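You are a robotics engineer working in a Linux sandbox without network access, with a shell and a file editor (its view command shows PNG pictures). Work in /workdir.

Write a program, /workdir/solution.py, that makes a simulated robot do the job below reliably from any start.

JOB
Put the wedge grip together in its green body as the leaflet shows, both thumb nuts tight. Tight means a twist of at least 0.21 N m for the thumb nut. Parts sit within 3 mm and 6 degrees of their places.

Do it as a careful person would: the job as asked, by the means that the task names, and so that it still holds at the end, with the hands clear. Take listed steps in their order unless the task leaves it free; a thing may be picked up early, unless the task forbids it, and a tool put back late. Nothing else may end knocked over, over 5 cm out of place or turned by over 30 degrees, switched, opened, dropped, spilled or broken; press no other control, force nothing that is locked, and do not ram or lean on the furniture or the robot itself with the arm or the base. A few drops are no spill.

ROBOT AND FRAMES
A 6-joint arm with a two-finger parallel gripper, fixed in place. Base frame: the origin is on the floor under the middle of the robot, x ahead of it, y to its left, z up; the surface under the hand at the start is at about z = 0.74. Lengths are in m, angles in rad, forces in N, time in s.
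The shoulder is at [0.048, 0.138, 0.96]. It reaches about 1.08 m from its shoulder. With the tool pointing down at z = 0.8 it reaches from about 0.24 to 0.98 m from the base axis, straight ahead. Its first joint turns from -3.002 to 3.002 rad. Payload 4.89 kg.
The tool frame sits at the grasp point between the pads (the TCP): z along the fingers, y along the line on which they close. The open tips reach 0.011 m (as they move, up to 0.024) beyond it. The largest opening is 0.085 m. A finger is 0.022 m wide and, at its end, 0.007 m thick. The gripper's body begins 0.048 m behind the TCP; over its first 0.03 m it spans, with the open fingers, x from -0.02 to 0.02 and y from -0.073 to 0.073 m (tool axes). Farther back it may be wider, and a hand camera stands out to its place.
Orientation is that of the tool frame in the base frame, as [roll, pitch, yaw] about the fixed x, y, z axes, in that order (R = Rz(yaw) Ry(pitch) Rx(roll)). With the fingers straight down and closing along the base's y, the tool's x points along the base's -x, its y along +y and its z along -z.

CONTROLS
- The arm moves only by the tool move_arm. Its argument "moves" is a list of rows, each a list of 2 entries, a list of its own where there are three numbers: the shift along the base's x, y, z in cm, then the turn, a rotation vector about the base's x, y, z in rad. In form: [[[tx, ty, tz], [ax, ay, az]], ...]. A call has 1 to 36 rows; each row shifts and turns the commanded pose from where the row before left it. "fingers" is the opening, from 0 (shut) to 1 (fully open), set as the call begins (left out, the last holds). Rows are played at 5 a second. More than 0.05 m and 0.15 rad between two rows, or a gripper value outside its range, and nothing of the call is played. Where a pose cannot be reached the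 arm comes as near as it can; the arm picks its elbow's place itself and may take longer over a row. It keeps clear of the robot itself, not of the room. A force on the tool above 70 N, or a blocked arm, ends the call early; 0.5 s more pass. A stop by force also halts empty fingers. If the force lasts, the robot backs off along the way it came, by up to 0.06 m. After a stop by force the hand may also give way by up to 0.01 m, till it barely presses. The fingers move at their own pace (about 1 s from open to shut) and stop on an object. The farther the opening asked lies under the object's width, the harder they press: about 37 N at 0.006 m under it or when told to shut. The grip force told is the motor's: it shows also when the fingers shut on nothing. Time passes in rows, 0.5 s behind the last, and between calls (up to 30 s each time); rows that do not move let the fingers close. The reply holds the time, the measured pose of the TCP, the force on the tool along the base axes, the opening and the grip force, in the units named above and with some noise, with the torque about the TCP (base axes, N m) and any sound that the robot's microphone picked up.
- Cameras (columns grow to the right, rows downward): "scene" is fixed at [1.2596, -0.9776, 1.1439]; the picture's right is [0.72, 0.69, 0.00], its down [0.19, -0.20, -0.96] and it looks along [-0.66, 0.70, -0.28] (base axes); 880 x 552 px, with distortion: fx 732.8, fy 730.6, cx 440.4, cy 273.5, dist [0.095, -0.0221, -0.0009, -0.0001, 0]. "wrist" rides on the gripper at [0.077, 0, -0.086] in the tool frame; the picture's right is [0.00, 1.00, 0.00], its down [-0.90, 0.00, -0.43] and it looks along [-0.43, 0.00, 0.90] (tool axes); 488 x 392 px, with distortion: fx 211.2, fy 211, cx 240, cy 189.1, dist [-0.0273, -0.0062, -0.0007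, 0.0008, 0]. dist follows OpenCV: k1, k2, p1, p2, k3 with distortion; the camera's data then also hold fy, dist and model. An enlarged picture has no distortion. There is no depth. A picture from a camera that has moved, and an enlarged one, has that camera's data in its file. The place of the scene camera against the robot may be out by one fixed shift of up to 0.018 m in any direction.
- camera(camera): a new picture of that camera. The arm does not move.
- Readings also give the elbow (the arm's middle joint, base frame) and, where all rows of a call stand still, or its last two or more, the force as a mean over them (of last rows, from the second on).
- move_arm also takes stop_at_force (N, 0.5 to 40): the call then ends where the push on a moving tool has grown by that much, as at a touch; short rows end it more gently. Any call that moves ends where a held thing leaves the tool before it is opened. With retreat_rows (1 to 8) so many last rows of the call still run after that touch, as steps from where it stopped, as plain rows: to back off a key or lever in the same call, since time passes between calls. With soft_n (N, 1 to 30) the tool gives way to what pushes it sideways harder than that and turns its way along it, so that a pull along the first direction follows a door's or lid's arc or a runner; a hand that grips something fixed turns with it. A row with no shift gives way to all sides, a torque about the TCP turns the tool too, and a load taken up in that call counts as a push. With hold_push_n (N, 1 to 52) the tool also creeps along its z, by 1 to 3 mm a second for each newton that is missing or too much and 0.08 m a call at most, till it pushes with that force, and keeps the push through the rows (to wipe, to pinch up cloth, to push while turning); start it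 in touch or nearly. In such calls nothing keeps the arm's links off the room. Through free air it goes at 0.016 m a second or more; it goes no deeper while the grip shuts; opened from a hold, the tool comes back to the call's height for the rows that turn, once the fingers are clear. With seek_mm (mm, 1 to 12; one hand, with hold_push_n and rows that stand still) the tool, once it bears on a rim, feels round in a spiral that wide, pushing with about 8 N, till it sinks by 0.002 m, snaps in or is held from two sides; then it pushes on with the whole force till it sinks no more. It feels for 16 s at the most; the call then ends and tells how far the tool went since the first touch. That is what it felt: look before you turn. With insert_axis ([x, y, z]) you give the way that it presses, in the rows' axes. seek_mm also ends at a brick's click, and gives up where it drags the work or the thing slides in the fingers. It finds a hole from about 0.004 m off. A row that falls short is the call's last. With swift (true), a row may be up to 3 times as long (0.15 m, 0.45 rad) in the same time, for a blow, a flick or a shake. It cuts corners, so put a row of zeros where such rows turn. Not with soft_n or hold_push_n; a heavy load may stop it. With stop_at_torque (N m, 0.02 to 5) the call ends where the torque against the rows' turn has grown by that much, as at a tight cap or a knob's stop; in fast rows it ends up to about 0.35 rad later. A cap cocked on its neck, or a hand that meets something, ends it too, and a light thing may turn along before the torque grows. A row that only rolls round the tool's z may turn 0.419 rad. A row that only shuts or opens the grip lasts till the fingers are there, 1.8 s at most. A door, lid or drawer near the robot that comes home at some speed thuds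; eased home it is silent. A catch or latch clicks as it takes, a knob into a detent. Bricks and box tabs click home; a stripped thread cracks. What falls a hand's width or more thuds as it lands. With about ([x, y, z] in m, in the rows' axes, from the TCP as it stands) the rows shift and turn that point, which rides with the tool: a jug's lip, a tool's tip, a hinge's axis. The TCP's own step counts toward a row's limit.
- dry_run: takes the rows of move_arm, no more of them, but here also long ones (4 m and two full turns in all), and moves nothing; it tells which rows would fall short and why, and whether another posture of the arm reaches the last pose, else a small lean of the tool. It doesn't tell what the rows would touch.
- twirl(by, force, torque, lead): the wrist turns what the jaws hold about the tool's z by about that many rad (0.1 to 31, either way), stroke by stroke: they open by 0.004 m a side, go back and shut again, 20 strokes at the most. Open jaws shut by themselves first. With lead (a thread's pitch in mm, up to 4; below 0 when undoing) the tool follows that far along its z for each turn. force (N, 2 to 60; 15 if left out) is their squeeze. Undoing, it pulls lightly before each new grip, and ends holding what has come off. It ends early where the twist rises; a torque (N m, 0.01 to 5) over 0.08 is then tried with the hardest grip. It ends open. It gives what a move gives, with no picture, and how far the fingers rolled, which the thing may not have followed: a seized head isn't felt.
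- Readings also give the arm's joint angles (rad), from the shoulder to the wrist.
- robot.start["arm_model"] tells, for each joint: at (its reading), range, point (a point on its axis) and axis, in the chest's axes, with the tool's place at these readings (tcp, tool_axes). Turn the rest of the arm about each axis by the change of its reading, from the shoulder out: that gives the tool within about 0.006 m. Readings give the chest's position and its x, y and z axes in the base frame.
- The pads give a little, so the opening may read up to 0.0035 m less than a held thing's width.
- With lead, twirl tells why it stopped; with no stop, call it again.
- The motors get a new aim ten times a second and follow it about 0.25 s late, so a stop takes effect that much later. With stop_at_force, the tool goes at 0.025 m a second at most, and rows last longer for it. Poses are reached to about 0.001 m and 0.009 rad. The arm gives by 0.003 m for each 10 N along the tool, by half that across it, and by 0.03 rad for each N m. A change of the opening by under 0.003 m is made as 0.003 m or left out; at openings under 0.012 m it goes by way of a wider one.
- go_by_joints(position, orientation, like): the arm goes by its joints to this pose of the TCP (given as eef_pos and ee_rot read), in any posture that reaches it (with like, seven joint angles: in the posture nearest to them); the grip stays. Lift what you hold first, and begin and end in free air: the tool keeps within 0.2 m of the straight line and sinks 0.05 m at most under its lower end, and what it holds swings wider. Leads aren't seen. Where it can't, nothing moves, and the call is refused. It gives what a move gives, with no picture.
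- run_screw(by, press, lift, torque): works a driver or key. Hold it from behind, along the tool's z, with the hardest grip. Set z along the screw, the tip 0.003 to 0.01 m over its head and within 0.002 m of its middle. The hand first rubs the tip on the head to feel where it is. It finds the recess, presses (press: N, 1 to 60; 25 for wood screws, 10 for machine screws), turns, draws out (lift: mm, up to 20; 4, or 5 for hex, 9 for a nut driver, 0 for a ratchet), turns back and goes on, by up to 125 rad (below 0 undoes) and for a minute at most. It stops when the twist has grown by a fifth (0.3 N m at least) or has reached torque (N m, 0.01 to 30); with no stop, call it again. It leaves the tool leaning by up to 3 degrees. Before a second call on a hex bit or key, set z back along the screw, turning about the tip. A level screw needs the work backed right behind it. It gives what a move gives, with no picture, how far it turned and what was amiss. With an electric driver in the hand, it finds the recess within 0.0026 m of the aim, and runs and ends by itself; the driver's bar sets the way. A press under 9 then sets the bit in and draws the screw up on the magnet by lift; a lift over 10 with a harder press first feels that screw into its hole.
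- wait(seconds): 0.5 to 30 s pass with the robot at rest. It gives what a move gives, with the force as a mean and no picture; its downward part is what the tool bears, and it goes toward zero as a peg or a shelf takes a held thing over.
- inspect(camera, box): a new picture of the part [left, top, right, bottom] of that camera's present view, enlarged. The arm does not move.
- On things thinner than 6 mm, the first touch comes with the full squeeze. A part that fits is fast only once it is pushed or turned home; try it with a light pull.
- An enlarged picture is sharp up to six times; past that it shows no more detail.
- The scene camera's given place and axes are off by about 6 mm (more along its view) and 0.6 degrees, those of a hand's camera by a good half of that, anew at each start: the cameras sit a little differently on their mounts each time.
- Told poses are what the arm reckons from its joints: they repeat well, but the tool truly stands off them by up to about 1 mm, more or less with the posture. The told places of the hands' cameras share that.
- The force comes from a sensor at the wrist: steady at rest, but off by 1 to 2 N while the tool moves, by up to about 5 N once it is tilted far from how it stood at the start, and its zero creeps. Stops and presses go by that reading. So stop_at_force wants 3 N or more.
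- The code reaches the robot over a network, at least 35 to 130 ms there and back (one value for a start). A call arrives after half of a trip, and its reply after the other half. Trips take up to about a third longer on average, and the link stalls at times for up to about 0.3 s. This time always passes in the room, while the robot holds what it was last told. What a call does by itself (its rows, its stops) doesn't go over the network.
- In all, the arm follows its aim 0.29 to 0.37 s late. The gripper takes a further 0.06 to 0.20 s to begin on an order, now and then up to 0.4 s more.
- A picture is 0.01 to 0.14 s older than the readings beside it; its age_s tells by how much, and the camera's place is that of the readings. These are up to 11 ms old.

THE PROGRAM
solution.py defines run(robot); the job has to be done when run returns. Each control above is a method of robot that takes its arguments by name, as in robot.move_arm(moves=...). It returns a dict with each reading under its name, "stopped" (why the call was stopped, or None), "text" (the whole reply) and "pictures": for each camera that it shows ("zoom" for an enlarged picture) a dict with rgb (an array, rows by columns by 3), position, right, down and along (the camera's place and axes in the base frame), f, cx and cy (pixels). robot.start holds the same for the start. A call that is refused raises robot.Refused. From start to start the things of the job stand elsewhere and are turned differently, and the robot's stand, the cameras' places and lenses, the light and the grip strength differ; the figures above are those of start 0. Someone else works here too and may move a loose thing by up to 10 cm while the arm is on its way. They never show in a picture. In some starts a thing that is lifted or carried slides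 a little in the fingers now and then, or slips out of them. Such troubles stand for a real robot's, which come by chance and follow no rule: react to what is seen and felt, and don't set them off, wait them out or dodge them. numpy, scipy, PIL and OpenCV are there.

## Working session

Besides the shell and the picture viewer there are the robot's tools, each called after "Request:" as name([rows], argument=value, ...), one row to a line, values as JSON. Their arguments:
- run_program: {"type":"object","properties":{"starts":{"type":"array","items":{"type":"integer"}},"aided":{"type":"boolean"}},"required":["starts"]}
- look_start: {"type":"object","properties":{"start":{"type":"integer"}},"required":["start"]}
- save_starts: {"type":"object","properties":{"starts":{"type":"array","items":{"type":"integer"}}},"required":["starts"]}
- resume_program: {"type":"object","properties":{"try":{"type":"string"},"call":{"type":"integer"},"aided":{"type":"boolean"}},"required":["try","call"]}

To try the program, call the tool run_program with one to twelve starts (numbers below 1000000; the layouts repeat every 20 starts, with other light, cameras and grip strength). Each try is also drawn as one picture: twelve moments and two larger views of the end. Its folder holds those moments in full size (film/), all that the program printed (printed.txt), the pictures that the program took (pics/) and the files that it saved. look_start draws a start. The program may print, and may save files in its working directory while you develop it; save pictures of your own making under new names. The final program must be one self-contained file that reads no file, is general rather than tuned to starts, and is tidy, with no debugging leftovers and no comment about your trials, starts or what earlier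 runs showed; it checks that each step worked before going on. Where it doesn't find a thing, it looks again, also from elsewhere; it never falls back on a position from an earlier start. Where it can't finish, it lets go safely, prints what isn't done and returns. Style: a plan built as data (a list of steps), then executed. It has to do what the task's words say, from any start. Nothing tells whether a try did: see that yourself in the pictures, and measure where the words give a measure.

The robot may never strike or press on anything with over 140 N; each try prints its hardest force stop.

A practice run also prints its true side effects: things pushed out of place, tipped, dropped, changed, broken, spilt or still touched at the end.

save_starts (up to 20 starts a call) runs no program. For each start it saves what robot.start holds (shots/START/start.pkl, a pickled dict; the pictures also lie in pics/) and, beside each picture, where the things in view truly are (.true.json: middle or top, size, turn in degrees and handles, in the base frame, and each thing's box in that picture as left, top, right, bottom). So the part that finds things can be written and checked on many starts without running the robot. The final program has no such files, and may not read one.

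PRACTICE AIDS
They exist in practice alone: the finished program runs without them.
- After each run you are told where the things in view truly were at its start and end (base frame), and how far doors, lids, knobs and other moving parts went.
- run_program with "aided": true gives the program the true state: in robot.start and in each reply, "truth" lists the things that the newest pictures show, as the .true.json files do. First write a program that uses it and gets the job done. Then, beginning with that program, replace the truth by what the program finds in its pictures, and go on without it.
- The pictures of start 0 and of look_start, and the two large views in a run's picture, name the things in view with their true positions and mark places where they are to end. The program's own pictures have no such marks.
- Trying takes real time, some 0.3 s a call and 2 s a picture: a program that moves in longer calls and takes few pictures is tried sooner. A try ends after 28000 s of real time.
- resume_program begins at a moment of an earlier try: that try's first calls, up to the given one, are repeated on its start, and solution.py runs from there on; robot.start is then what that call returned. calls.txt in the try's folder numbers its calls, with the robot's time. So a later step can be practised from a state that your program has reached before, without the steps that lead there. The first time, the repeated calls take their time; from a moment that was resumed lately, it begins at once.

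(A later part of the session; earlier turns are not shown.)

```bash
cd /workdir; cat src/50_find.py
```

```text
# ---------------------------------------------------------------- finding things

SURE = 0.6


def upright(spot, yaw):
    return pose(spot, rot(yaw * EZ))


def yaw_of(T):
    return np.arctan2(T[1, 0], T[0, 0])


def block(T, half):
    """The corners of a box round a pose."""
    return apply(T, np.array(list(itertools.product((-1, 1), repeat=3))) * half)


def green_tint(light, red, blue):
    return (red < -0.17) & (blue < 0.02)


def cloth_tint(light, red, blue):
    return (blue < -0.5) & (red < 0.22)


def find_standing(shape, views, spot, shifts, yaws, slack, screens=(), lift=0.01):
    """The best supported pose of a big thing that stands on the table near a spot, and its support."""
    found = []
    for guess in best_guesses(shape, views, [upright(spot, yaw) for yaw in yaws], shifts, slack, 5, screens):
        T = fit(shape, views, guess, narrowing(1.5 * slack, MM), level(0.02, 0.1, lift), screens)
        found.append((T, support(shape, views, T, screens, 0.5 * MM)))
    return max(found, key=lambda item: item[1])


def find_body(view, table):
    """The body's pose from one view, and its support."""
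    spots = np.array([0.6, 0, table]) + grid(0.8, 0.008)
    spots = spots[view.sees(spots + 0.02 * EZ)]
    green = cv2.blur(view.tinted(green_tint, np.median(view.rgb, (0, 1))), (31, 31))
    spots = spots[view.sample(green, spots + 0.02 * EZ) > 0.25]
    if not len(spots):
        return None, 0.0
    return find_standing(BODY, [view], spots.mean(0), spots - spots.mean(0), np.radians(np.arange(0, 360, 7.5)), 0.005)


def table_grey(view, spot):
    """The colour of the bare table round a spot."""
    points = spot + grid(0.45, 0.01)
    colours = view.sample(np.moveaxis(view.rgb, 2, 0), points[view.sees(points)]).T + 3.0
    gaudy = colours.max(1) / colours.min(1)
    return np.median(colours[gaudy <= np.percentile(gaudy, 30)], 0)


def best_views(views, point, screens, most=3, least=480):
    """The sharpest views that show a point, each from a place of its own."""
    chosen, ring = [], point + grid(0.025, 0.008)
    for view in sorted(views, key=lambda v: -v.scale(point)):
        if len(chosen) < most and view.scale(point) > least and view.inside(view.project(ring), 3).all() and view.sees(ring, screens).mean() > 0.4 \
                and all(np.linalg.norm(view.eye - v.eye) > 0.02 for v in chosen):
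            chosen.append(view)
    return chosen


class Part(Thing):
    """A part of the grip; one that is in its place has its seat in the body's frame."""

    def __init__(self, kind, T, berth=2 * MM):
        super().__init__(kind.shape, T, berth)
        self.kind, self.seat, self.sure = kind, None, False


class Room:
    """What stands where, and the looking that finds it out."""

    def __init__(self, arm, eyes):
        self.arm, self.eyes = arm, eyes
        self.body = self.leaflet = self.leaflet_seen = self.grey = None
        self.boards, self.clutter, self.parts, self.refuted = {}, {}, [], []

    def things(self, *but):
        known = [self.body, self.leaflet, *self.boards.values(), *self.clutter.values(), *self.parts]
        return [thing for thing in known if thing is not None and thing not in but]

    def screens(self, *but):
        return [hull for thing in self.things(*but) if thing.least < 0 for hull in thing.hulls]

    def floor(self, spots):
        """The spots, each at the height of what a part would rest on there."""
        slabs = [board.hulls[0] for board in self.boards.values()]
        slabs += [RACK.at(board.T) for board in self.boards.values() if board.shape is PIN_BOARD]
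        spots = np.c_[spots[:, :2], np.full(len(spots), self.arm.table)]
        for slab in slabs:
            top = slab.corners[:, 2].max()
            spots[slab.gap(np.c_[spots[:, :2], np.full(len(spots), top - 2 * MM)]) < 0, 2] = top
        return spots

    # ------------------------------------------------------------ going and looking

    def go(self, goal, held=None, grip=None):
        """Goes to a pose by a clear way, with a part in the hand or without; whether there was one."""
        self.watch_leaflet()
        load = None if held is None else (held.shape, grip)
        hang = 0.04 if held is None else goal[2, 3] - apply(goal @ grip, held.shape.corners)[:, 2].min()
        legs = self.arm.route(goal, self.things(held), self.arm.width, load, self.arm.table + 0.055 + hang)
        if legs is None:
            return False
        stopped = self.arm.travel(legs, 3 if held is None else 2)
        if stopped:
            raise Trouble(f"the arm was stopped on its way ({stopped})")
        return True

    def brush(self, T):
        """The cost of a pose at which the robot's shoulder would touch the leaflet."""
        gap = self.arm.shoulder_gap(T, self.leaflet)
        return 0.0 if gap > 2 * MM else 0.8 - 100 * gap

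    def watch_leaflet(self):
        """Follows the leaflet where the shoulder may have nudged it."""
        if self.leaflet_seen is not None and self.arm.shoulder_gap(self.arm.aim, self.leaflet) < 0.012:
            seen = self.fit_leaflet(self.eyes.take("scene"), self.leaflet_seen)
            self.leaflet.put(seen @ inv(self.leaflet_seen) @ self.leaflet.T)
            self.leaflet_seen = seen

    def fit_leaflet(self, view, T):
        return fit(LEAFLET, [view], T, narrowing(0.006, MM), level(0.01, 0.03, 1e-5), self.screens(self.leaflet))

    def stand(self, target, away, others=(), tilts=(0, 0.35, -0.2, -0.45), but=None):
        """Brings the hand's camera to where it sees the target, from another side than these other places."""
        things, screens, here = self.things(), self.screens(but), self.arm.joints(self.arm.aim)
        ring, stations = target + 0.01 * EZ + grid(0.02, 0.01), []
        for heading, slant, tilt in itertools.product(np.arange(0, 6.28, 0.393), (0.1, 0.3, 0.5), tilts):
            T = self.eyes.station(target, away, heading, slant, tilt)
            q, eye = self.arm.joints(T), self.eyes.place("wrist", T)[:3, 3]
            if q is not None:
                ray = unit(eye - target)
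                alike = sum(max(0, 0.7 - np.arccos(min(ray @ unit(other - target), 1))) for other in others)
                hidden = np.any([h.hides(ring, eye) for h in screens if h.in_way(target, 0.03, eye)] + [[False] * len(ring)], 0)
                swing = 0 if here is None else np.abs(q - here).max()
                stations.append((4 * alike + 4 * hidden.mean() + 0.25 * swing + 0.5 * abs(slant - tilt - 0.3)
                                 + 2 * self.brush(T), T))
        stations = [T for _, T in sorted(stations, key=lambda item: item[0])]
        free = (T for room in (0.015, 0.004) for T in stations
                if self.arm.arm_gap(T, things) > room and self.arm.hand_gap(T, self.arm.width, things) > 0.02)
        if not any(self.go(T) for T in itertools.islice(free, 6)):
            raise Trouble("the camera cannot be brought into view")

    def shoot(self, spot, half):
        """From where the hand stands: the whole view, and enlarged ones that cover a square round a spot."""
        count = 2 if half > 0.18 else 1
        axes = upright(spot, yaw_of(self.arm.T))
        tiles = [block(axes @ pose((x, y, 0.02)), [half / count + 0.02] * 2 + [0.02])
                 for x, y in itertools.product((np.arange(count) - (count - 1) / 2) * half, repeat=2)]
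        return [self.eyes.take("wrist")] + [self.eyes.take("wrist", tile) for tile in tiles]

    # ------------------------------------------------------------ the body and what stands round it

    def find_fixtures(self, views, rough):
        """Finds the leaflet and the tub, which stand behind the body and beside it."""
        B, berth = self.body.T, 0.02 if rough else 0.001
        yaws = yaw_of(B) + np.radians(np.arange(-24, 25, 4))
        for name, shape, place in (("leaflet", LEAFLET, (0, 0.25, 0)), ("tub", TUB, (0.48, 0.05, 0))):
            T, score = find_standing(shape, views, apply(B, place), grid(0.15, 0.008), yaws, 0.007, self.body.hulls,
                                     0.01 if rough else 0.001)
            T[2, 3] = self.arm.table
            if score > 0.3 and shape is LEAFLET:
                self.leaflet = Thing(shape, T, berth)
            elif score > 0.3:
                self.clutter.update(tub=Thing(shape, T, berth + 0.004), washing=Thing(WASHING, T, soft=True))

    def true_cameras(self):
        """Finds the body, and by it how the two cameras sit on their mounts."""
        for camera in ("scene", "wrist", "scene", "wrist", "scene", "wrist"):
            view = self.eyes.take(camera)
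            B, score = find_body(view, self.arm.table)
            if score > 0.5:
                break
            if camera == "wrist":
                swung = turned(self.arm.aim, -0.6 * np.sign(self.arm.aim[1, 3]) * EZ, self.arm.foot)
                self.arm.straight(pose((*swung[:2, 3], self.arm.table + 0.35), swung[:3, :3]))
        else:
            raise Trouble("the green body is not to be seen")
        self.body = Thing(BODY, B, 0.02)
        self.find_fixtures([view], rough=True)
        self.body.put(shifted(B, (self.arm.table - B[2, 3]) * EZ))
        top, views = self.body.T @ pose((0, 0, 0.035)), []
        for away, tilt in ((0.28, 0), (0.22, 0.45), (0.28, 0), (0.22, 0.45)):
            self.stand(top[:3, 3], away, [v.eye for v in views], (tilt,), self.body)
            views.append(self.eyes.take("wrist", block(top, [0.12, 0.075, 0.035])))
        B, _ = find_standing(BODY, views, self.body.T[:3, 3], grid(0.04, 0.003), [yaw_of(B)], 0.004)
        B = fit(BODY, views, B, narrowing(0.005) + [0.25 * MM] * 2, level(0.02, 0.1, 0.01), mount=self.eyes.mounts["wrist"])
        if min(support(BODY, [view], B) for view in views) < 0.45:
            raise Trouble("the hand's camera does not bear out where the body stands")
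        self.body, self.arm.table = Thing(BODY, B), B[2, 3]
        return views

    def true_scene_camera(self):
        view, mount = self.eyes.take("scene", block(self.body.T @ pose((0, 0, 0.035)), [0.13, 0.08, 0.05])), self.eyes.mounts["scene"]
        B = self.body.T
        seen, _ = find_standing(BODY, [view], B[:3, 3], grid(0.05, 0.003), [yaw_of(B)], 0.002, lift=0.02)
        mount[:3, 3] += view.told[:3, :3].T @ (B[:3, 3] - seen[:3, 3])
        fit(BODY, [view], B, narrowing(0.002), loose(1e-5, 1e-5), mount=mount)
        self.eyes.scene_true = bool(support(BODY, [view], B) > 0.55)

    def find_boards(self, views):
        B, screens = self.body.T, self.body.hulls + (self.leaflet.hulls if self.leaflet else [])
        for shape, side in ((JAW_BOARD, -1), (PIN_BOARD, 1)):
            spot = apply(B, (0.255 * side, 0, 0))
            wide = best_views([v for v in views if v.whole], spot, screens, least=0)
            T, score = find_standing(shape, wide, spot, grid(0.13, 0.007), yaw_of(B) + np.radians(np.arange(-90, 90, 4)),
                                     0.006, screens, 0.001)
            if score > 0.45:
                self.boards[side] = Thing(shape, fit(shape, views, T, narrowing(0.002), level(0.01, 0.05, 1e-4), screens), 0.5 * MM)

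    def find_cloth(self, views):
        """A heap of cloth is kept as a soft thing round what shows its colour."""
        spots = self.body.T[:3, 3] + 0.03 * EZ + grid(0.8, 0.01)
        votes = np.zeros(len(spots))
        for view in (v for v in views if v.whole):
            shown = view.sample(cv2.blur(view.tinted(cloth_tint, self.grey), (15, 15)), spots) > 0.6
            votes += view.sees(spots, self.screens()) * np.where(shown, 1, -0.7)
        spots = spots[votes > 0.2]
        if len(spots) > 30:
            spots = spots[np.linalg.norm(spots - np.median(spots, 0), axis=1) < 0.12]
        if len(spots) > 30:
            rim = circle(0, 0, np.sqrt(len(spots) * 100 / np.pi) + 30, 12)
            self.clutter["cloth"] = Thing(Shape([prism(rim, 0, 100, 30)], step=4 * MM), pose(spots.mean(0) - 0.03 * EZ), soft=True)

    # ------------------------------------------------------------ the loose parts

    def judge(self, kind, views, T, screens):
        """How well the views bear out a part at this pose, by its edges and its colour."""
        shares = [0.0]
        for view in views:
            inner = apply(T, 0.75 * (kind.shape.frame - kind.shape.middle) + kind.shape.middle)
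            inner = inner[view.sees(inner, screens)]
            if len(inner) > 10:
                shares.append(view.share(kind.tint, self.grey, inner))
        return support(kind.shape, views, T, screens, 0.4 * MM) - 0.4 * max(0, 0.5 - max(shares))

    def locate(self, kind, views, spot, radius, ups, screens):
        """The best pose of a part that rests near a spot, flat or aslant, and its score."""
        def best_of(poses, give, count):
            guesses = best_guesses(kind.shape, views, poses, grid(radius, 2 * MM), 2 * MM, count, screens)
            fits = [fit(kind.shape, views, T, narrowing(3 * MM, 0.4 * MM), give, screens) for T in guesses]
            return [(self.judge(kind, views, T, screens), T) for T in fits]

        heights = np.unique(self.floor(spot + grid(kind.shape.radius, 0.005))[:, 2])
        lies = [R for up in ups for R in kind.lies(up)]
        found = [item for z in heights for item in
                 best_of([kind.resting(R, np.r_[spot[:2], z]) for R in lies], level(0.01, 0.3, 0.7 * MM), 4)]
        if max(score for score, _ in found) < (0.8 if len(heights) > 1 else SURE):
            slants = [rot(0.22 * rot(a * EZ) @ EX) for a in np.arange(6) * np.pi / 3]
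            aslant = best_of([kind.resting(S @ R, np.r_[spot[:2], heights[0]]) for R in lies for S in slants],
                             [0.01, 0.01, 0.003, 0.2, 0.2, 0.3], 8)
            found += [(score - 0.04, T) for score, T in aslant]
        return max(found, key=lambda item: item[0])

    def likely_spots(self, kind, views, spots, up, screens):
        """The spots that show the kind's colour, and corners round them, in a good share of the views."""
        points = spots + 0.8 * np.ptp(kind.shape.corners @ up) * EZ
        votes = np.zeros(len(spots))
        for view in views:
            scale = view.f / max(view.eye[2] - self.arm.table, 0.1)
            tint = cv2.blur(view.tinted(kind.tint, self.grey), (int(0.35 * kind.shape.radius * scale) | 1,) * 2)
            near = np.ones((2 * int(0.8 * kind.shape.radius * scale) + 1,) * 2, np.uint8)
            edges = np.array([cv2.dilate(edges, near) for edges in view.edges])
            busy = np.minimum(edges, np.roll(edges, BINS // 2, 0)).max(0)
            here = (view.sample(tint, points) > 0.45) & ((view.sample(busy, points) > 45) | (kind in (PUSHER, PLATE)))
            sharp = view.f / np.maximum(view.local(points)[:, 2], 0.01) > 480
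            votes += sharp * view.sees(points, screens) * np.where(here, 1, -0.5)
        return spots[votes > 0.4]

    def detect(self, kind, views, spots, ups, wanted):
        """Adds the parts of a kind that the views show at these spots, up to the number wanted."""
        screens, spots = self.screens(), self.floor(spots)
        solid = [h for thing in self.things(*self.boards.values()) if thing.least < 0 for h in thing.hulls]
        spots = spots[np.min([h.gap(spots + 5 * MM * EZ) for h in solid], 0) > 3 * MM]
        for other, place in self.refuted:
            if other is kind:
                spots = spots[np.linalg.norm(spots[:, :2] - place[:2], axis=1) > 0.012]
        leads = []
        for up in ups:
            likely = self.likely_spots(kind, views, spots, up, screens)
            cells = np.floor(likely / [0.07, 0.07, 0.004])
            for cell in np.unique(cells, axis=0):
                group = likely[np.all(cells == cell, 1)]
                middle = group.mean(0)
                seeing = best_views(views, middle + 0.02 * EZ, screens, 2)
                if seeing:
                    scores = sweep(kind.shape, seeing, [kind.resting(R, middle) for R in kind.lies(up)],
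                                   group - middle, 3 * MM, screens).max(0)
                    leads.append((scores.max(), group[scores.argmax()]))
        tried, found = [], []
        for _, spot in sorted(leads, key=lambda lead: -lead[0]):
            if len(tried) == wanted + 4 or sum(score > 0.75 for score, _ in found) == wanted:
                break
            seeing = best_views(views, spot + 0.02 * EZ, screens)
            if seeing and all(np.linalg.norm(spot - other) > 0.015 for other in tried) \
                    and all(part.gap(spot[None] + 5 * MM * EZ) > 0 for _, part in found):
                tried.append(spot)
                score, T = self.locate(kind, seeing, spot, 0.012, ups, screens)
                found.append((score, Part(kind, T)))
                found[-1][1].sure = score > 0.68 and len(seeing) > 1
        for score, part in sorted(found, key=lambda item: -item[0]):
            if wanted and score > SURE - 0.05 and all(other.gap(part.frame) > -7 * MM and other.gap(part.middle[None]) > 0
                                                      for other in self.parts):
                self.parts.append(part)
                wanted -= 1

    def missing(self, kind):
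        return kind.count - sum(part.kind is kind for part in self.parts)

    def detect_all(self, views, wider):
        """Adds the missing parts, looking near the body and at their usual sides up, or wider."""
        spots = grid(0.62 if wider else 0.5, 0.004)
        spots = apply(self.body.T, spots[np.abs(spots[:, 1]) < (0.4 if wider else 0.28)] + (-0.06, 0.05, 0))
        for kind in KINDS:
            if kind is PIN and 1 in self.boards and self.missing(kind):
                sockets = apply(self.boards[1].T, np.c_[SOCKETS, [0, 0]] * MM)
                self.detect(kind, views, np.vstack([s + grid(0.004, 0.002) for s in sockets]), [EZ], self.missing(kind))
            if self.missing(kind) and (wider or kind is not PIN):
                self.detect(kind, views, spots, kind.ups if wider else kind.ups[:kind.usual], self.missing(kind))

    def survey(self, views=(), wanted=KINDS):
        """Looks over the table, again and from other sides, till all parts of the wanted kinds are found."""
        self.parts, self.refuted = [part for part in self.parts if part.seat is not None], []
        B, views, taken = self.body.T, list(views), {}
        areas = [((0.25, 0), 0.14, 0.3), ((0, 0.06), 0.15, 0.32), ((-0.3, 0.02), 0.27, 0.4)]
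        wider = [((0.3, 0), 0.22, 0.36), ((0, -0.2), 0.25, 0.38), ((0, 0.1), 0.22, 0.36), ((-0.35, 0), 0.33, 0.45)]
        for round_ in range(3):
            for (x, y), half, away in wider if round_ else areas:
                spot = apply(B, (x, y, 0))
                for _ in range(1 if round_ else 2):
                    self.stand(spot, away, taken.setdefault(round(x * 3), []))
                    shots = self.shoot(spot, half)
                    taken[round(x * 3)].append(shots[0].eye)
                    views += shots
            if self.grey is None:
                self.true_scene_camera()
                wholes = [v for v in views if v.whole]
                self.grey = np.median([table_grey(view, B[:3, 3]) for view in wholes], 0)
                wholes.append(self.eyes.take("scene"))
                self.find_fixtures(wholes, rough=False)
                self.leaflet_seen = self.leaflet and self.fit_leaflet(wholes[-1], self.leaflet.T)
            self.find_boards(views)
            self.find_cloth(views)
            self.detect_all(views, round_)
            for part in [p for p in self.parts if not p.sure]:
                self.confirm(part)
            if not any(self.missing(kind) for kind in wanted):
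                return

    def examine(self, part, views):
        """Finds a part anew, above all by the last of these views; whether it is about where it was thought to be."""
        screens, last = self.screens(part), views[-1:]

        def refined(T, views):
            T = fit(part.shape, views, T, narrowing(2 * MM), [0.005, 0.005, 0.002, 0.05, 0.05, 0.1], screens)
            T = fit(part.shape, last, self.settled(part.kind, T), narrowing(MM), level(0.002, 0.02, 0.1 * MM), screens)
            return self.judge(part.kind, last, T, screens), T

        score, T = refined(part.T, views)
        if score < 0.7:
            other = refined(self.locate(part.kind, last, part.middle, 0.016, part.kind.ups, screens)[1], last)
            if other[0] > score + 0.05:
                score, T = other
        if score < SURE - 0.05:
            return False
        part.put(T)
        part.sure, part.berth = True, 0.0
        return True

    def settled(self, kind, T):
        """The pose laid flat on what is under it, if it is all but that."""
        flat, middle = kind.levelled(T[:3, :3]), apply(T, kind.shape.middle)
        S = kind.resting(flat, self.floor(middle[None])[0])
        return S if angle_between(S, T) < 0.05 and distance(S, T) < 3.5 * MM else T

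    def confirm(self, part):
        """Looks at a doubtful part from close by, from two sides at need, and drops it if it is not there."""
        eyes = []
        try:
            for _ in range(2):
                self.stand(part.middle, 0.2, eyes, but=part)
                view = self.close_view(part)
                if self.examine(part, [view]):
                    return
                eyes.append(view.eye)
        except Trouble as trouble:
            print(f"looking at a {part.kind.name}: {trouble}")
        self.parts.remove(part)
        self.refuted.append((part.kind, part.middle))

    def close_view(self, part):
        return self.eyes.take("wrist", block(pose(part.middle), [0.7 * part.shape.radius + 0.014] * 2 + [0.02]))

    def search(self, kind, spot):
        """Looks round a spot, then everywhere, for a part that is no longer where it was."""
        spot, views = np.r_[spot[:2], self.arm.table], []
        for _ in range(2):
            self.stand(spot, 0.3, [v.eye for v in views[:1]])
            views += self.shoot(spot, 0.15)
        for part in [p for p in self.parts if p.seat is None]:
            seeing = best_views(views, part.middle, self.screens(part))
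            if seeing and self.judge(part.kind, seeing, fit(part.shape, seeing, part.T, narrowing(2 * MM, 0.4 * MM),
                                                            loose(0.003, 0.05), self.screens(part)), self.screens(part)) < 0.45:
                self.parts.remove(part)
        for other in sorted(KINDS, key=lambda k: k is not kind):
            if self.missing(other):
                self.detect(other, views, spot + grid(0.2, 0.003), other.ups, self.missing(other))
        if self.missing(kind):
            self.survey(wanted=[kind])

    def reckon_body(self, screens):
        """Takes the body, and all that goes by it, to be where the hand's camera now sees it; gives the view."""
        views = [self.eyes.take("wrist", block(self.body.T @ pose((0, 0, 0.04)), [0.1, 0.056, 0.02]))]
        B = fit(BODY, views, self.body.T, narrowing(1.5 * MM), [0.002, 0.002, 0.5 * MM, 0.002, 0.002, 0.005], screens)
        if support(BODY, views, B, screens) < 0.4:
            B, score = find_standing(BODY, views, B[:3, 3], grid(0.11, 0.004), yaw_of(B) + np.arange(-4, 5) * 0.08, 0.003,
                                     screens, 0.001)
            if score < 0.4:
                raise Trouble("the body is not where it was")
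        change = B @ inv(self.body.T)
        for thing in [self.body] + [part for part in self.parts if part.seat is not None]:
            thing.put(change @ thing.T)
        if np.linalg.norm(apply(change, self.body.middle) - self.body.middle) < 3 * MM:
            mount = self.eyes.mounts["scene"]
            mount[:] = inv(self.eyes.fixed) @ change @ self.eyes.fixed @ mount
        return views
```

```bash
cd /workdir; cat src/60_grasp.py src/70_job.py src/80_plan.py; cat dev/hooks.py tools/replay.py tools/ed.py tools/build.py
```

```text
# ---------------------------------------------------------------- choosing grasps

HOVER, LIFT = pose((0, 0, -0.06)), 0.04
Move = collections.namedtuple("Move", "cost start grasp opening end release seats")


class Planner:
    """Chooses how to take a part: straight to its seat if it can be, else to a free spot to take it anew."""

    def __init__(self, arm, room):
        self.arm, self.room, self.failed = arm, room, []

    def strain(self, part, T, grasp, widest=0.007):
        """The cost of having the hand round a part that is at T, and the opening to use; no room costs infinity."""
        tool, things = T @ grasp.pose, self.room.things(part)
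        q = self.arm.joints(tool) if tool[2, 2] < -0.3 else None
        if q is None:
            return np.inf, None
        links = min(self.arm.arm_gap(S, things) for S in (tool, tool @ HOVER, shifted(tool, LIFT * EZ)))
        shut = min(self.arm.hand_gap(S, grasp.width, things) for S in (tool, shifted(tool, LIFT * EZ))) if links > 0 else -1
        cost = 0.5 * (1 + tool[2, 2]) + 20 * max(0.03 - links, 0) + 100 * max(0.006 - links, 0) + max(abs(q[5]) - 2.6, 0) + 0.02 * abs(q[5])
        cost += self.room.brush(tool) + sum(distance(tool, S) < 0.012 and angle_between(tool, S) < 0.2 for S in self.failed)
        best = np.inf, None
        for spare in (widest, 0.004, 0.0025) if shut > 0.3 * MM else ():
            opening = min(grasp.width + 2 * spare, OPEN)
            gap = min(shut, self.arm.hand_gap(tool, opening, things), self.arm.hand_gap(tool @ HOVER, opening, things))
            tight = 100 * (widest - spare) + 300 * max(0.003 - gap, 0)
            if gap > 0.3 * MM and cost + tight < best[0] and self.arm.hand_gap(tool, opening, [Thing(part.shape, T)]) > 0:
                best = cost + tight, opening
        return best

    def easiest(self, part, poses, grasp, widest=0.007):
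        """Of these poses of the part: the least strain, the pose that has it, and the opening."""
        tried = [(*self.strain(part, T, grasp, widest), T) for T in poses]
        cost, opening, T = min(tried, key=lambda item: item[0])
        return cost, T, opening

    def direct(self, part, seat, like=None):
        """The best move from where the part is into its seat; None if there is none."""
        moves, same = [], [pose(R=S) for S in part.kind.same]
        for grasp in part.kind.holds if like is None else [like.grasp]:
            first, start, opening = self.easiest(part, [part.T @ S for S in same], grasp)
            if first < np.inf:
                second, end, release = self.easiest(part, [seat @ S for S in same], grasp, 0.004)
                moves.append(Move(grasp.cost + first + second, start, grasp, opening, end, release, True))
        return min((move for move in moves if move.cost < np.inf), key=lambda move: move.cost, default=None)

    def free_spot(self, part):
        """The spot before the body that has most room round it and is easy to reach."""
        things = [t for t in self.room.things(part) if t not in self.room.boards.values()]
        spots = apply(self.room.body.T, [(x, y, 0) for x in (-0.08, -0.04, 0, 0.04, 0.08) for y in (-0.13, -0.16, -0.2)])

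        def merit(spot):
            over = self.room.eyes.station(spot, 0.15, np.arctan2(spot[1], spot[0]) + np.pi, 0.5)
            edges = min([t.gap(spot[None] + 4 * MM * EZ) for t in self.room.boards.values()] + [0.06])
            return (min(min(t.gap(spot[None] + 0.02 * EZ) for t in things), 0.09) + edges
                    + 2 * min(self.arm.arm_gap(shifted(over, 0.03 * unit(spot * [1, 1, 0])), things), 0.03)
                    - 0.05 * np.linalg.norm(spot[:2]))
        return max(spots, key=merit)

    def carry_over(self, part, ups, spot):
        """The best move that lays the part at a spot with one of these sides up; None if there is none."""
        kind, options = part.kind, []
        turns = [S for S in kind.same if S[2, 2] > 0][:kind.spins]
        for S in turns:
            start = part.T @ pose(R=S)
            tools = start @ np.array([g.pose for g in kind.pinch_grasps])
            for up in ups:
                there = np.array([up @ S @ g.pose[:3, :3] for g in kind.pinch_grasps])
                fair = (np.maximum(tools[:, 2, 2], there[:, 2]) < -0.4) & (np.abs(tools[:, 2, 1]) < 0.45) & (np.abs(there[:, 1]) < 0.3)
                options += [(kind.pinch_grasps[i].cost + 0.5 * (2 + tools[i, 2, 2] + there[i, 2]), start, kind.pinch_grasps[i], S.T @ up)
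                            for i in np.nonzero(fair)[0]]
        best, outward = None, np.arctan2(spot[1], spot[0])
        for least, start, grasp, up in sorted(options, key=lambda option: option[0]):
            if best is not None and least > best.cost - 0.15:
                break
            R = Rotation.align_vectors([EZ], [up])[0].as_matrix()
            lowest = min(apply(T @ grasp.pose, hand_boxes(round(grasp.width / 2 / MM, 1))[1])[:, 2].min()
                         for T in (start, kind.resting(R, spot)))
            first, opening = self.strain(part, start, grasp) if lowest > self.arm.table + MM else (np.inf, None)
            if first < np.inf and (best is None or grasp.cost + first < best.cost):
                ends = [kind.resting(rot((outward + k * np.pi / 4) * EZ) @ R, spot) for k in range(8)]
                second, end, release = self.easiest(part, ends, grasp)
                if grasp.cost + first + second < (np.inf if best is None else best.cost):
                    best = Move(grasp.cost + first + second, start, grasp, opening, end, release, False)
        return best

    def choose(self, part, seat):
        """The next move for a part that is to end in this seat; None if it cannot be taken."""
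        move = self.direct(part, seat)
        if move is not None and move.cost < 2.5:
            return move
        ups, counts = part.kind.regrasps(seat[2, :3])
        now, spot = counts[np.argmax(ups @ part.T[2, :3])], self.free_spot(part)
        parked = np.linalg.norm(part.middle[:2] - spot[:2]) < 0.04
        for count in range(max(now - 1, 0), now + (not parked)):
            other = self.carry_over(part, ups[counts == count], spot)
            if other is not None and (move is None or other.cost < move.cost - 1):
                return other
        return move

    def again(self, part, seat, move):
        """The same move for a part that has been seen more exactly, or another if that one won't do."""
        start = part.kind.likest(part.T, move.start)
        cost, opening = self.strain(part, start, move.grasp)
        if cost < move.cost + 0.3 and angle_between(start, move.start) < 0.35:
            return move._replace(start=start, opening=opening)
        return self.choose(part, seat)


# ---------------------------------------------------------------- doing the work

Step = collections.namedtuple("Step", "name kind seat lead finish")
PITCH, TIGHT = 1.25, 0.3


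class Fitter:
    """Takes the parts one by one and puts them in their seats."""

    def __init__(self, robot):
        self.robot, self.arm = robot, Arm(robot)
        self.eyes = Eyes(robot, self.arm)
        self.room = Room(self.arm, self.eyes)
        self.planner = Planner(self.arm, self.room)
        self.held = self.grip = self.held_width = None

    def look_round(self):
        self.room.survey(self.room.true_cameras())

    # ------------------------------------------------------------ taking and letting go

    def holding(self):
        return self.held is not None and self.arm.width > max(self.held_width - 0.012, 0.003)

    def creep(self, T, force):
        """Goes straight to a pose, stopping at a touch; whether it did."""
        return bool(self.arm.follow(self.arm.line(self.arm.aim, T, 0.004), stop_at_force=force))

    def seen_again(self, part, views):
        if not self.room.examine(part, views):
            self.room.parts.remove(part)
            self.room.search(part.kind, part.middle)
            raise Trouble(f"the {part.kind.name} was not where it had been seen")

    def give_up(self, tool, why):
        self.planner.failed.append(tool)
        raise Trouble(why)

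    def carry(self, T):
        """Brings the held part to a pose."""
        if not self.room.go(T @ inv(self.grip), self.held, self.grip):
            self.give_up(T @ inv(self.grip), f"there is no clear way for the {self.held.kind.name}")

    def take(self, part, seat, move):
        """Looks at a part from two sides, and grips and lifts it; gives the move that was begun."""
        arm, room = self.arm, self.room
        room.stand(part.middle, 0.19, [self.eyes.place("wrist", move.start @ move.grasp.pose @ HOVER)[:3, 3]], but=part)
        views = [room.close_view(part)]
        self.seen_again(part, views)
        for _ in range(3):
            move = self.planner.again(part, seat, move)
            if move is None:
                raise Trouble(f"there is no room to take the {part.kind.name}")
            tool = move.start @ move.grasp.pose
            if len(views) > 1 and distance(tool @ HOVER, arm.aim) < 0.01 and angle_between(tool, arm.aim) < 0.15:
                break
            arm.fingers(move.opening)
            if not room.go(tool @ HOVER):
                self.give_up(tool, f"there is no clear way to the {part.kind.name}")
            views.append(room.close_view(part))
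            self.seen_again(part, views)
        tool = part.kind.likest(part.T, move.start) @ move.grasp.pose
        arm.fingers(move.opening)
        arm.straight(tool @ HOVER)
        if self.creep(tool, 6) and distance(arm.T, tool) > 2.5 * MM:
            self.creep(tool @ HOVER, 20)
            self.give_up(tool, f"the fingers met something on their way to the {part.kind.name}")
        arm.fingers(0)
        self.held, self.held_width = part, arm.width
        self.grip = inv(arm.T) @ part.kind.likest(part.T, move.start)
        self.grip[1, 3] = inv(move.grasp.pose)[1, 3]
        if not -0.0045 < arm.width - move.grasp.width < 0.0025:
            self.let_go(move.opening)
            self.give_up(tool, f"the fingers shut to {self.held_width:.3f} m on the {part.kind.name}")
        if self.creep(shifted(arm.aim, LIFT * EZ), 18) and self.holding():
            self.let_go(move.opening)
            raise Trouble(f"the {part.kind.name} does not come up")
        return move

    def let_go(self, opening):
        """Opens the fingers and draws them back from the part."""
        part, self.held = self.held, None
        part.put(self.arm.T @ self.grip)
        self.arm.fingers(opening)
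        self.creep(self.arm.aim @ pose((0, 0, -0.025)), 12)
        self.arm.straight(self.arm.aim @ pose((0, 0, -0.03)))

    # ------------------------------------------------------------ the part in the hand

    def look_at_grip(self):
        """Measures how the held part sits between the fingers; gives the hand camera's view."""
        part, tool = self.held, self.arm.T
        if not self.holding():
            raise Trouble(f"the {part.kind.name} has left the fingers")
        guess, axes = tool @ self.grip, tool[:3, :3]
        room_round = apply(guess, part.shape.corners)
        room_round = np.vstack([room_round + d for d in 0.012 * np.vstack([np.eye(3), -np.eye(3)])])
        views = [self.eyes.take("wrist", room_round)]
        if self.eyes.scene_true and np.linalg.norm(guess[:3, 3] - self.room.body.middle) < 0.25:
            views.append(self.eyes.take("scene", room_round))
        screens = self.room.screens(part)
        swung = [turned(guess, a * axes[:, 1], apply(tool, (0, 0, 0.018))) for a in np.arange(-5, 6) * 0.09]
        slid = grid(0.014, 0.001)[:, [0, 2, 1]] @ axes.T
        found = []
        for T, handicap in [(guess, 0)] + [(T, 0.03) for T in best_guesses(part.shape, views, swung, slid, MM, 3, screens)]:
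            T = fit(part.shape, views, T, narrowing(1.5 * MM), [2 * MM, 0.4 * MM, MM, 0.01, 0.05, part.kind.twist], screens, axes)
            found.append((support(part.shape, views, T, screens) - handicap, T))
        score, T = max(found, key=lambda item: item[0])
        if score > 0.35:
            self.grip = inv(tool) @ T
        part.put(tool @ self.grip)
        return views

    def set_down(self, end, opening):
        """Puts the held part down on the table."""
        self.carry(shifted(end, 0.025 * EZ))
        self.look_at_grip()
        tool = end @ inv(self.grip)
        if self.arm.hand_gap(tool, self.arm.width, self.room.things(self.held)) < 0 or self.arm.joints(tool) is None:
            tool = shifted(self.arm.aim, -0.025 * EZ)
        self.arm.straight(shifted(tool, 0.02 * EZ))
        self.creep(shifted(tool, -0.02 * EZ), 4)
        self.let_go(opening)

    # ------------------------------------------------------------ seating

    def seat_of(self, step):
        """Where a step's part belongs: jaws and pins go by their carrier as it stands."""
        seat = self.room.body.T @ step.seat
        host = self.host_of(step)
        return seat if host is None else host.T @ inv(self.room.body.T @ host.seat) @ seat

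    def host_of(self, step):
        carriers = [p for p in self.room.parts if p.kind is CARRIER and p.seat is not None and p.seat[0, 3] * step.seat[0, 3] > 0]
        return carriers[0] if carriers and step.kind in (JAW, PIN) else None

    def line_up(self, step, end, height):
        """Brings the held part to a height over its seat, by what the cameras show of both; gives the seat."""
        arm, room, part = self.arm, self.room, self.held
        for _ in range(4):
            part.put(arm.T @ self.grip)
            wide = room.reckon_body(room.screens(room.body))
            views = self.look_at_grip()
            host = self.host_of(step)
            if host is not None:
                host.put(fit(host.shape, views + wide, host.T, narrowing(MM), level(0.5 * MM, 0.01, 0.2 * MM), room.screens(host)))
            end = part.kind.likest(self.seat_of(step), end)
            if part.kind in (PIN, NUT):
                end = end @ pose(R=rot(rotvec(end[:3, :3].T @ part.T[:3, :3])[2] * EZ))
            tool = end @ inv(self.grip)
            if arm.hand_gap(tool, arm.width, room.things(part)) < -1.2 * MM or tool[2, 2] > -0.96 or arm.joints(tool) is None:
                raise Trouble(f"the {part.kind.name} has shifted too far in the fingers")
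            above = shifted(end, height * EZ)
            arm.straight(above @ inv(self.grip))
            if distance(above, part.T) < 1.2 * MM and angle_between(above, part.T) < 0.025:
                break
        return end

    def height_over(self, end):
        return (self.arm.T @ self.grip)[2, 3] - end[2, 3]

    def insert(self, step, move):
        """Lowers the held part into its seat, giving way where it catches."""
        arm = self.arm
        end = step.kind.likest(self.seat_of(step), move.end)
        self.carry(shifted(end, (step.lead + 14) * MM * EZ))
        for attempt in range(4):
            end = self.line_up(step, end, (step.lead + 3) * MM)
            start = arm.aim
            for force in (8, 14):
                self.creep(shifted(arm.aim, -(self.height_over(end) + 2 * MM) * EZ), force)
                if force > 8 and attempt and self.holding() and not self.home(step, end):
                    arm.follow([], rest=4, hold_push_n=10, seek_mm=3)
                    arm.aim = arm.T
                if not self.holding():
                    raise Trouble(f"the {step.kind.name} has left the fingers")
                if self.home(step, end):
                    return end
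            self.creep(shifted(arm.aim, (start[2, 3] - arm.aim[2, 3]) * EZ), 25)
        raise Trouble(f"the {step.kind.name} does not go into its seat")

    def home(self, step, end):
        return self.height_over(end) < 1.3 * MM + step.kind.rides

    def check_seat(self, step, part):
        """Looks whether a part that was let go sits in its place; if it seems not to, also from other sides."""
        room, eyes, thought = self.room, [], part.T
        for look in range(3):
            if look:
                room.stand(part.middle, 0.2, eyes, but=part)
                room.reckon_body(room.screens(room.body))
            views, screens = [room.close_view(part)], room.screens(part)
            eyes.append(views[0].eye)
            if self.eyes.scene_true:
                views.append(self.eyes.take("scene", block(pose(part.middle), [0.04] * 3)))
            T = fit(part.shape, views, thought, narrowing(2 * MM), loose(2 * MM, 0.03), screens)
            seat = part.kind.likest(room.body.T @ step.seat, T)
            lean = np.arccos(min(abs(T[2, 2]), 1)) if part.kind in (PIN, NUT) else angle_between(T, seat)
            off = np.linalg.norm(apply(T, part.shape.middle) - apply(seat, part.shape.middle))
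            part.put(T)
            if support(part.shape, views, T, screens, 0.4 * MM) > 0.45 and off < 2.5 * MM and lean < 0.08:
                part.seat = inv(room.body.T) @ seat
                return
        raise Trouble(f"the {part.kind.name} does not sit in its place")

    def release(self, step, end, move):
        self.let_go(move.release)

    def screw_down(self, step, end, move):
        """Turns the nut down its stud till the twist tells that it is tight."""
        arm = self.arm
        for _ in range(6):
            arm.read(self.robot.twirl(by=31, torque=TIGHT, lead=PITCH))
            arm.aim = arm.T
            if arm.reply["stopped"]:
                break
        stopped = arm.reply["stopped"]
        self.grip = inv(arm.T) @ end
        self.let_go(max(move.release, arm.width))
        if "twist" not in str(stopped):
            raise Trouble(f"the thumb nut did not come tight ({stopped})")

    def fit_part(self, step):
        """One go at a step: as many regrasps as the part needs, then into its seat."""
        for _ in range(5):
            seat = self.seat_of(step)
            spare = [p for p in self.room.parts if p.kind is step.kind and p.seat is None]
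            if not spare:
                self.room.survey(wanted=[step.kind])
                raise Trouble(f"no {step.kind.name} was in sight")
            right_way = [p for p in spare if max(p.T[2, :3] @ S @ seat[2, :3] for S in p.kind.same) > -0.7]
            moves = [(self.planner.choose(part, seat), part) for part in right_way or spare]
            moves = [(move, part) for move, part in moves if move is not None]
            if not moves:
                raise Trouble(f"there is no room to take the {step.kind.name}")
            move, part = min(moves, key=lambda item: item[0].cost + (not item[0].seats) * (
                2 + 4 * np.linalg.norm(item[1].middle - item[0].end[:3, 3])))
            move = self.take(part, seat, move)
            if move.seats:
                end = self.insert(step, move)
                step.finish(self, step, end, move)
                return self.check_seat(step, part)
            self.set_down(move.end, move.release)
        raise Trouble(f"the {step.kind.name} could not be brought into the right grip")

    def recover(self):
        """After a trouble: puts down what is held, or looks for what has fallen."""
        arm, part = self.arm, self.held
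        arm.follow([], rest=3)
        if self.holding():
            self.creep(shifted(arm.aim, 0.02 * EZ), 18)
            flat = part.kind.levelled((arm.T @ self.grip)[:3, :3])
            self.set_down(part.kind.resting(flat, self.planner.free_spot(part)), arm.width + 0.014)
        else:
            self.held = None
            self.room.parts.remove(part)
            self.creep(shifted(arm.aim, LIFT * EZ), 10)
            arm.fingers(OPEN)
            self.room.search(part.kind, arm.T[:3, 3])

    def do(self, step):
        """Does a step, with further goes after a trouble; whether it is done."""
        for _ in range(16):
            try:
                if self.held is not None:
                    self.recover()
                self.fit_part(step)
                return True
            except Trouble as trouble:
                print(f"{step.name}: {trouble}")
        return False

    def stand_clear(self):
        self.arm.straight(shifted(self.arm.aim, 0.08 * EZ))


# ---------------------------------------------------------------- the plan

def pair(kind, x, z, lead, finish=Fitter.release, mirror=EZ):
    """The steps for the right and the left one of a pair."""
    return [Step(f"{side} {kind.name}", kind, pose(np.array([sign * x, AXIS_Y, z]) * MM, R), lead, finish)
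            for side, sign, R in (("right", 1, np.eye(3)), ("left", -1, rot(np.pi * mirror)))]


# Each step: the part, its seat in the body's frame, and from how many mm over the seat it may touch.
PLAN = [
    Step(PUSHER.name, PUSHER, pose(np.array([0, 30.5, FLOOR + 17]) * MM), 24, Fitter.release),
    *pair(CARRIER, PIN_X, FLOOR + 17, 34, mirror=EY),
    *pair(JAW, 15.8, SLIDE + 19.5, 30),
    *pair(PIN, PIN_X, FLOOR + 25, 34),
    *pair(PLATE, PIN_X, BOSS + 2.5, 18),
    *pair(NUT, STUD_X, BOSS + 15.5, 13, Fitter.screw_down),
]


def run(robot):
    fitter, left = Fitter(robot), list(PLAN)
    try:
        fitter.look_round()
        while left and fitter.do(left[0]):
            left.pop(0)
    except (Trouble, robot.Refused) as trouble:
        print(f"stopped: {trouble}")
    fitter.stand_clear()
    print("not done: " + ", ".join(step.name for step in left) if left else "the wedge grip is together")


# ======================= development hooks
import pickle as _pickle, time as _time, traceback as _tb
_LOG = []
_TXT = []
def _say(*a):
    _TXT.append(' '.join(str(x) for x in a))
def _v(x, k=1000, n=1): return str(np.round(np.asarray(x) * k, n).tolist())
def _pp(T): return _v(T[:3, 3]) + _v(np.degrees(Rotation.from_matrix(T[:3, :3]).as_euler('xyz')), 1)
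class _Robot:
    def __init__(s, r): s.r, s.start, s.Refused, s.n, s.truth = r, r.start, r.Refused, 0, {}
    def __getattr__(s, name):
        def call(**k):
            s.n += 1
            o = getattr(s.r, name)(**k)
            if name in ('move_arm', 'twirl', 'wait'):
                _say(f'    #{s.n} {name}', len(k.get('moves', [])), {a: (round(b, 3) if isinstance(b, float) else b) for a, b in k.items() if a != 'moves'} or '', 't', o['time'], _v(o['eef_pos']), 'F', o['ft_force'], 'w', o['gripper_width'], o['grip_force'], o['stopped'] or '',
                     *[l for l in o['text'].split('\n') if (name == 'twirl' or 'seek_mm' in k) and not l.startswith(('time','eef','ee_','ft_','grip','joint','elbow','chest','mean','wrist','stopped')) or 'sound' in l or 'heard' in l])
            else:
                pic = list(o['pictures'].values())[0]
                s.pic = pic
                if o.get('truth'): s.truth = o['truth']
            return o
        return call
_take = Eyes.take
def _take2(self, camera, points=None):
    v = _take(self, camera, points)
    v.id = len(_LOG)
    pic = dict(self.robot.pic); pic['rgb'] = cv2.imencode('.jpg', pic['rgb'], [1, 97, cv2.IMWRITE_JPEG_SAMPLING_FACTOR, cv2.IMWRITE_JPEG_SAMPLING_FACTOR_444])[1]
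    _LOG.append(dict(tag=f'#{self.robot.n}', cam=camera, pic=pic, T=self.arm.T, w=self.arm.width, mount=self.mounts[camera].copy(), truth=self.robot.truth))
    return v
Eyes.take = _take2
_F = []
def _note(views, part, screens=None):
    for v in views:
        _LOG[v.id].setdefault('fits', []).append((part.kind.name, part.T.copy()))
        _LOG[v.id]['mount'] = v.mount.copy()
        _LOG[v.id]['room'] = _snap()
def _snap():
    r = _F[0].room
    return dict(body=r.body.T, leaflet=r.leaflet and r.leaflet.T, boards={k: b.T for k, b in r.boards.items()}, clutter={k: b.T for k, b in r.clutter.items()},
                parts=[(p.kind.name, p.T, p.seat) for p in r.parts], grey=r.grey, table=r.arm.table)
def _err(part):
    tr = [t for t in (_F[0].robot.truth or []) if t['name'] == part.kind.name]
    if not tr: return ''
    t = min(tr, key=lambda t: np.linalg.norm(part.middle - t['centre']))
    return 'err' + _v(part.middle - t['centre']) + f" yaw {t['yaw']} tilt {t['tilt']}"
def _wrap(cls, name, after=None):
    f = getattr(cls, name)
    def g(self, *a, **k):
        t = _time.process_time()
        try:
            r = f(self, *a, **k)
        except Trouble as e:
            _say(f'  {name} TROUBLE {e}'); raise
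        _say(f'  {name} [{_time.process_time() - t:.1f}s #{_F[0].robot.n}]', after(self, r, *a, **k) if after else '')
        return r
    setattr(cls, name, g)
def _mv(m): return 'None' if m is None else f"cost {m.cost:.2f} seats {m.seats} w {m.grasp.width*1e3:.0f} open {m.opening*1e3:.0f} rel {m.release*1e3:.0f} pick {_pp(m.start @ m.grasp.pose)} end {_pp(m.end @ m.grasp.pose)}"
def _ex(self, r, part, views):
    _note(views, part); sc = self.screens(part)
    return f"{r} {part.kind.name} {_pp(part.T)} views {[v.id for v in views]} {[round(float(self.judge(part.kind, [v], part.T, sc)), 2) for v in views]} {_err(part)}"
def _gr(self, views):
    _note(views, self.held); sc = self.room.screens(self.held)
    return f"grip {_pp(self.grip)} views {[v.id for v in views]} {[round(float(support(self.held.shape, [v], self.held.T, sc)), 2) for v in views]} {_err(self.held)}"
def _sv(self, r, *a, **k):
    _LOG[-1]['room'] = _snap()
    return f"pics {len(_LOG)} body {_pp(self.body.T)} leaf {self.leaflet and _pp(self.leaflet.T)} boards {list(self.boards)} clutter {list(self.clutter)} scene {self.eyes.scene_true}" + ''.join(f"\n      {p.kind.name} {_v(p.middle)} up {_v(p.T[2,:3],1,2)}" for p in self.parts if p.seat is None)
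_wl = Room.watch_leaflet
def _wl2(self):
    n = len(_LOG); _wl(self)
    if len(_LOG) > n: _say('  leaflet', _pp(self.leaflet.T), round(self.arm.shoulder_gap(self.arm.aim, self.leaflet), 4), [(t['centre'], t['yaw']) for t in _F[0].robot.truth if 'leaflet' in t['name']])
Room.watch_leaflet = _wl2
_wrap(Room, 'confirm', lambda s, r, p: f'{p.kind.name} {p in s.parts}'); _wrap(Room, 'survey', _sv); _wrap(Room, 'search', _sv); _wrap(Room, 'examine', _ex)
_wrap(Room, 'true_cameras', lambda s, r: _pp(s.eyes.mounts['wrist']))
_wrap(Room, 'reckon_body', lambda s, v, sc: _pp(s.body.T) + f' {support(BODY, v, s.body.T, sc):.2f}')
_wrap(Planner, 'choose', lambda s, r, *a: _mv(r))
_wrap(Fitter, 'take', lambda s, r, *a: _mv(r)); _wrap(Fitter, 'look_at_grip', _gr)
_wrap(Fitter, 'insert', lambda s, r, *a: f'height {s.height_over(r)*1e3:.1f}'); _wrap(Fitter, 'set_down'); _wrap(Fitter, 'recover')
_cs = Fitter.check_seat
def _cs2(self, step, part):
    n = len(_LOG)
    try: return _cs(self, step, part)
    finally:
        for l in _LOG[n:]: l.setdefault('fits', []).append((part.kind.name, part.T.copy())); l['room'] = _snap()
        seat = part.kind.likest(self.room.body.T @ step.seat, part.T)
        _say('  SEAT', step.name, 'off', _v((part.middle - apply(seat, part.shape.middle)) @ self.room.body.T[:3, :3]), 'deg', round(np.degrees(angle_between(seat, part.T)), 1), 'views', list(range(n, len(_LOG))), _err(part))
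Fitter.check_seat = _cs2
_do = Fitter.do
def _do2(self, step):
    _say('STEP', step.name, '#', self.robot.n)
    if STOP_AT and step.name == STOP_AT: return False
    return _do(self, step)
Fitter.do = _do2
_init = Fitter.__init__
def _init2(self, robot):
    _F[:] = [self]; _init(self, robot)
Fitter.__init__ = _init2
_run = run
STOP_AT = None
def run(robot):
    _LOG.clear(); _TXT.clear()
    global print
    _print = __import__('builtins').print
    def print(*a): _say('PRINT', *a); _print(*a)
    try: _run(_Robot(robot))
    except Exception: print(_tb.format_exc()[-1200:])
    finally:
        _pickle.dump(_LOG, open('log.pkl', 'wb')); open('trace.txt', 'w').write('\n'.join(_TXT) + '\n')
# builds a Room from a try's log, for offline work
exec(open('/workdir/tools/show.py').read().split("if __name__")[0])
class FakeRobot:
    def __init__(s,start): s.start=start
def start_of(run):
    d=sorted(glob.glob(f'/workdir/runs/{run}*'))[-1]; n=int(d.split('start')[-1].split('_')[0])%20
    return pickle.load(open(f'/workdir/shots/{n}/start.pkl','rb'))
def room_at(run,i=None):
    L=load(run); st=start_of(run); rb=FakeRobot(st); arm=Arm(rb); eyes=Eyes(rb,arm); room=Room(arm,eyes)
    if i is None: i=next(j for j,l in enumerate(L) if 'room' in l)
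    r=next(m['room'] for m in L[i:] if 'room' in m)
    room.body=Thing(BODY,r['body']); arm.table=r['table']; room.grey=r['grey']
    if r['leaflet'] is not None: room.leaflet=Thing(LEAFLET,r['leaflet'],.001)
    room.boards={k:Thing({-1:JAW_BOARD,1:PIN_BOARD}[k],T,.0005) for k,T in r['boards'].items()}
    if 'tub' in r['clutter']: room.clutter.update(tub=Thing(TUB,r['clutter']['tub'],.005),washing=Thing(WASHING,r['clutter']['tub'],soft=True))
    for n,T,s in r['parts']:
        p=Part(KN[n],T); p.seat=s; room.parts.append(p)
    wm=[l['mount'] for l in L[:i+1] if l['cam']=='wrist'][-1]; eyes.mounts['wrist'][:]=wm
    for l in L[:i+1]:
        if l['cam']=='wrist': l['mount']=wm
    return L,room,i
def sub(f,a,b):
    f='/workdir/'+f; s=open(f).read(); assert s.count(a)==1,(f,s.count(a),a); open(f,'w').write(s.replace(a,b))
def cut(f,a,b,new):
    f='/workdir/'+f; s=open(f).read(); assert s.count(a)==1,(f,s.count(a),a); i=s.index(a); j=s.index(b,i+1) if b else len(s); open(f,'w').write(s[:i]+new+s[j:])
import glob,sys
parts=[open(f).read() for f in sorted(glob.glob('/workdir/src/[0-9]*.py'))]+[open(f).read() for f in sys.argv[1:]]
s=''.join(parts); compile(s,'solution.py','exec'); open('/workdir/solution.py','w').write(s); print(s.count('\n'),'lines')
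```

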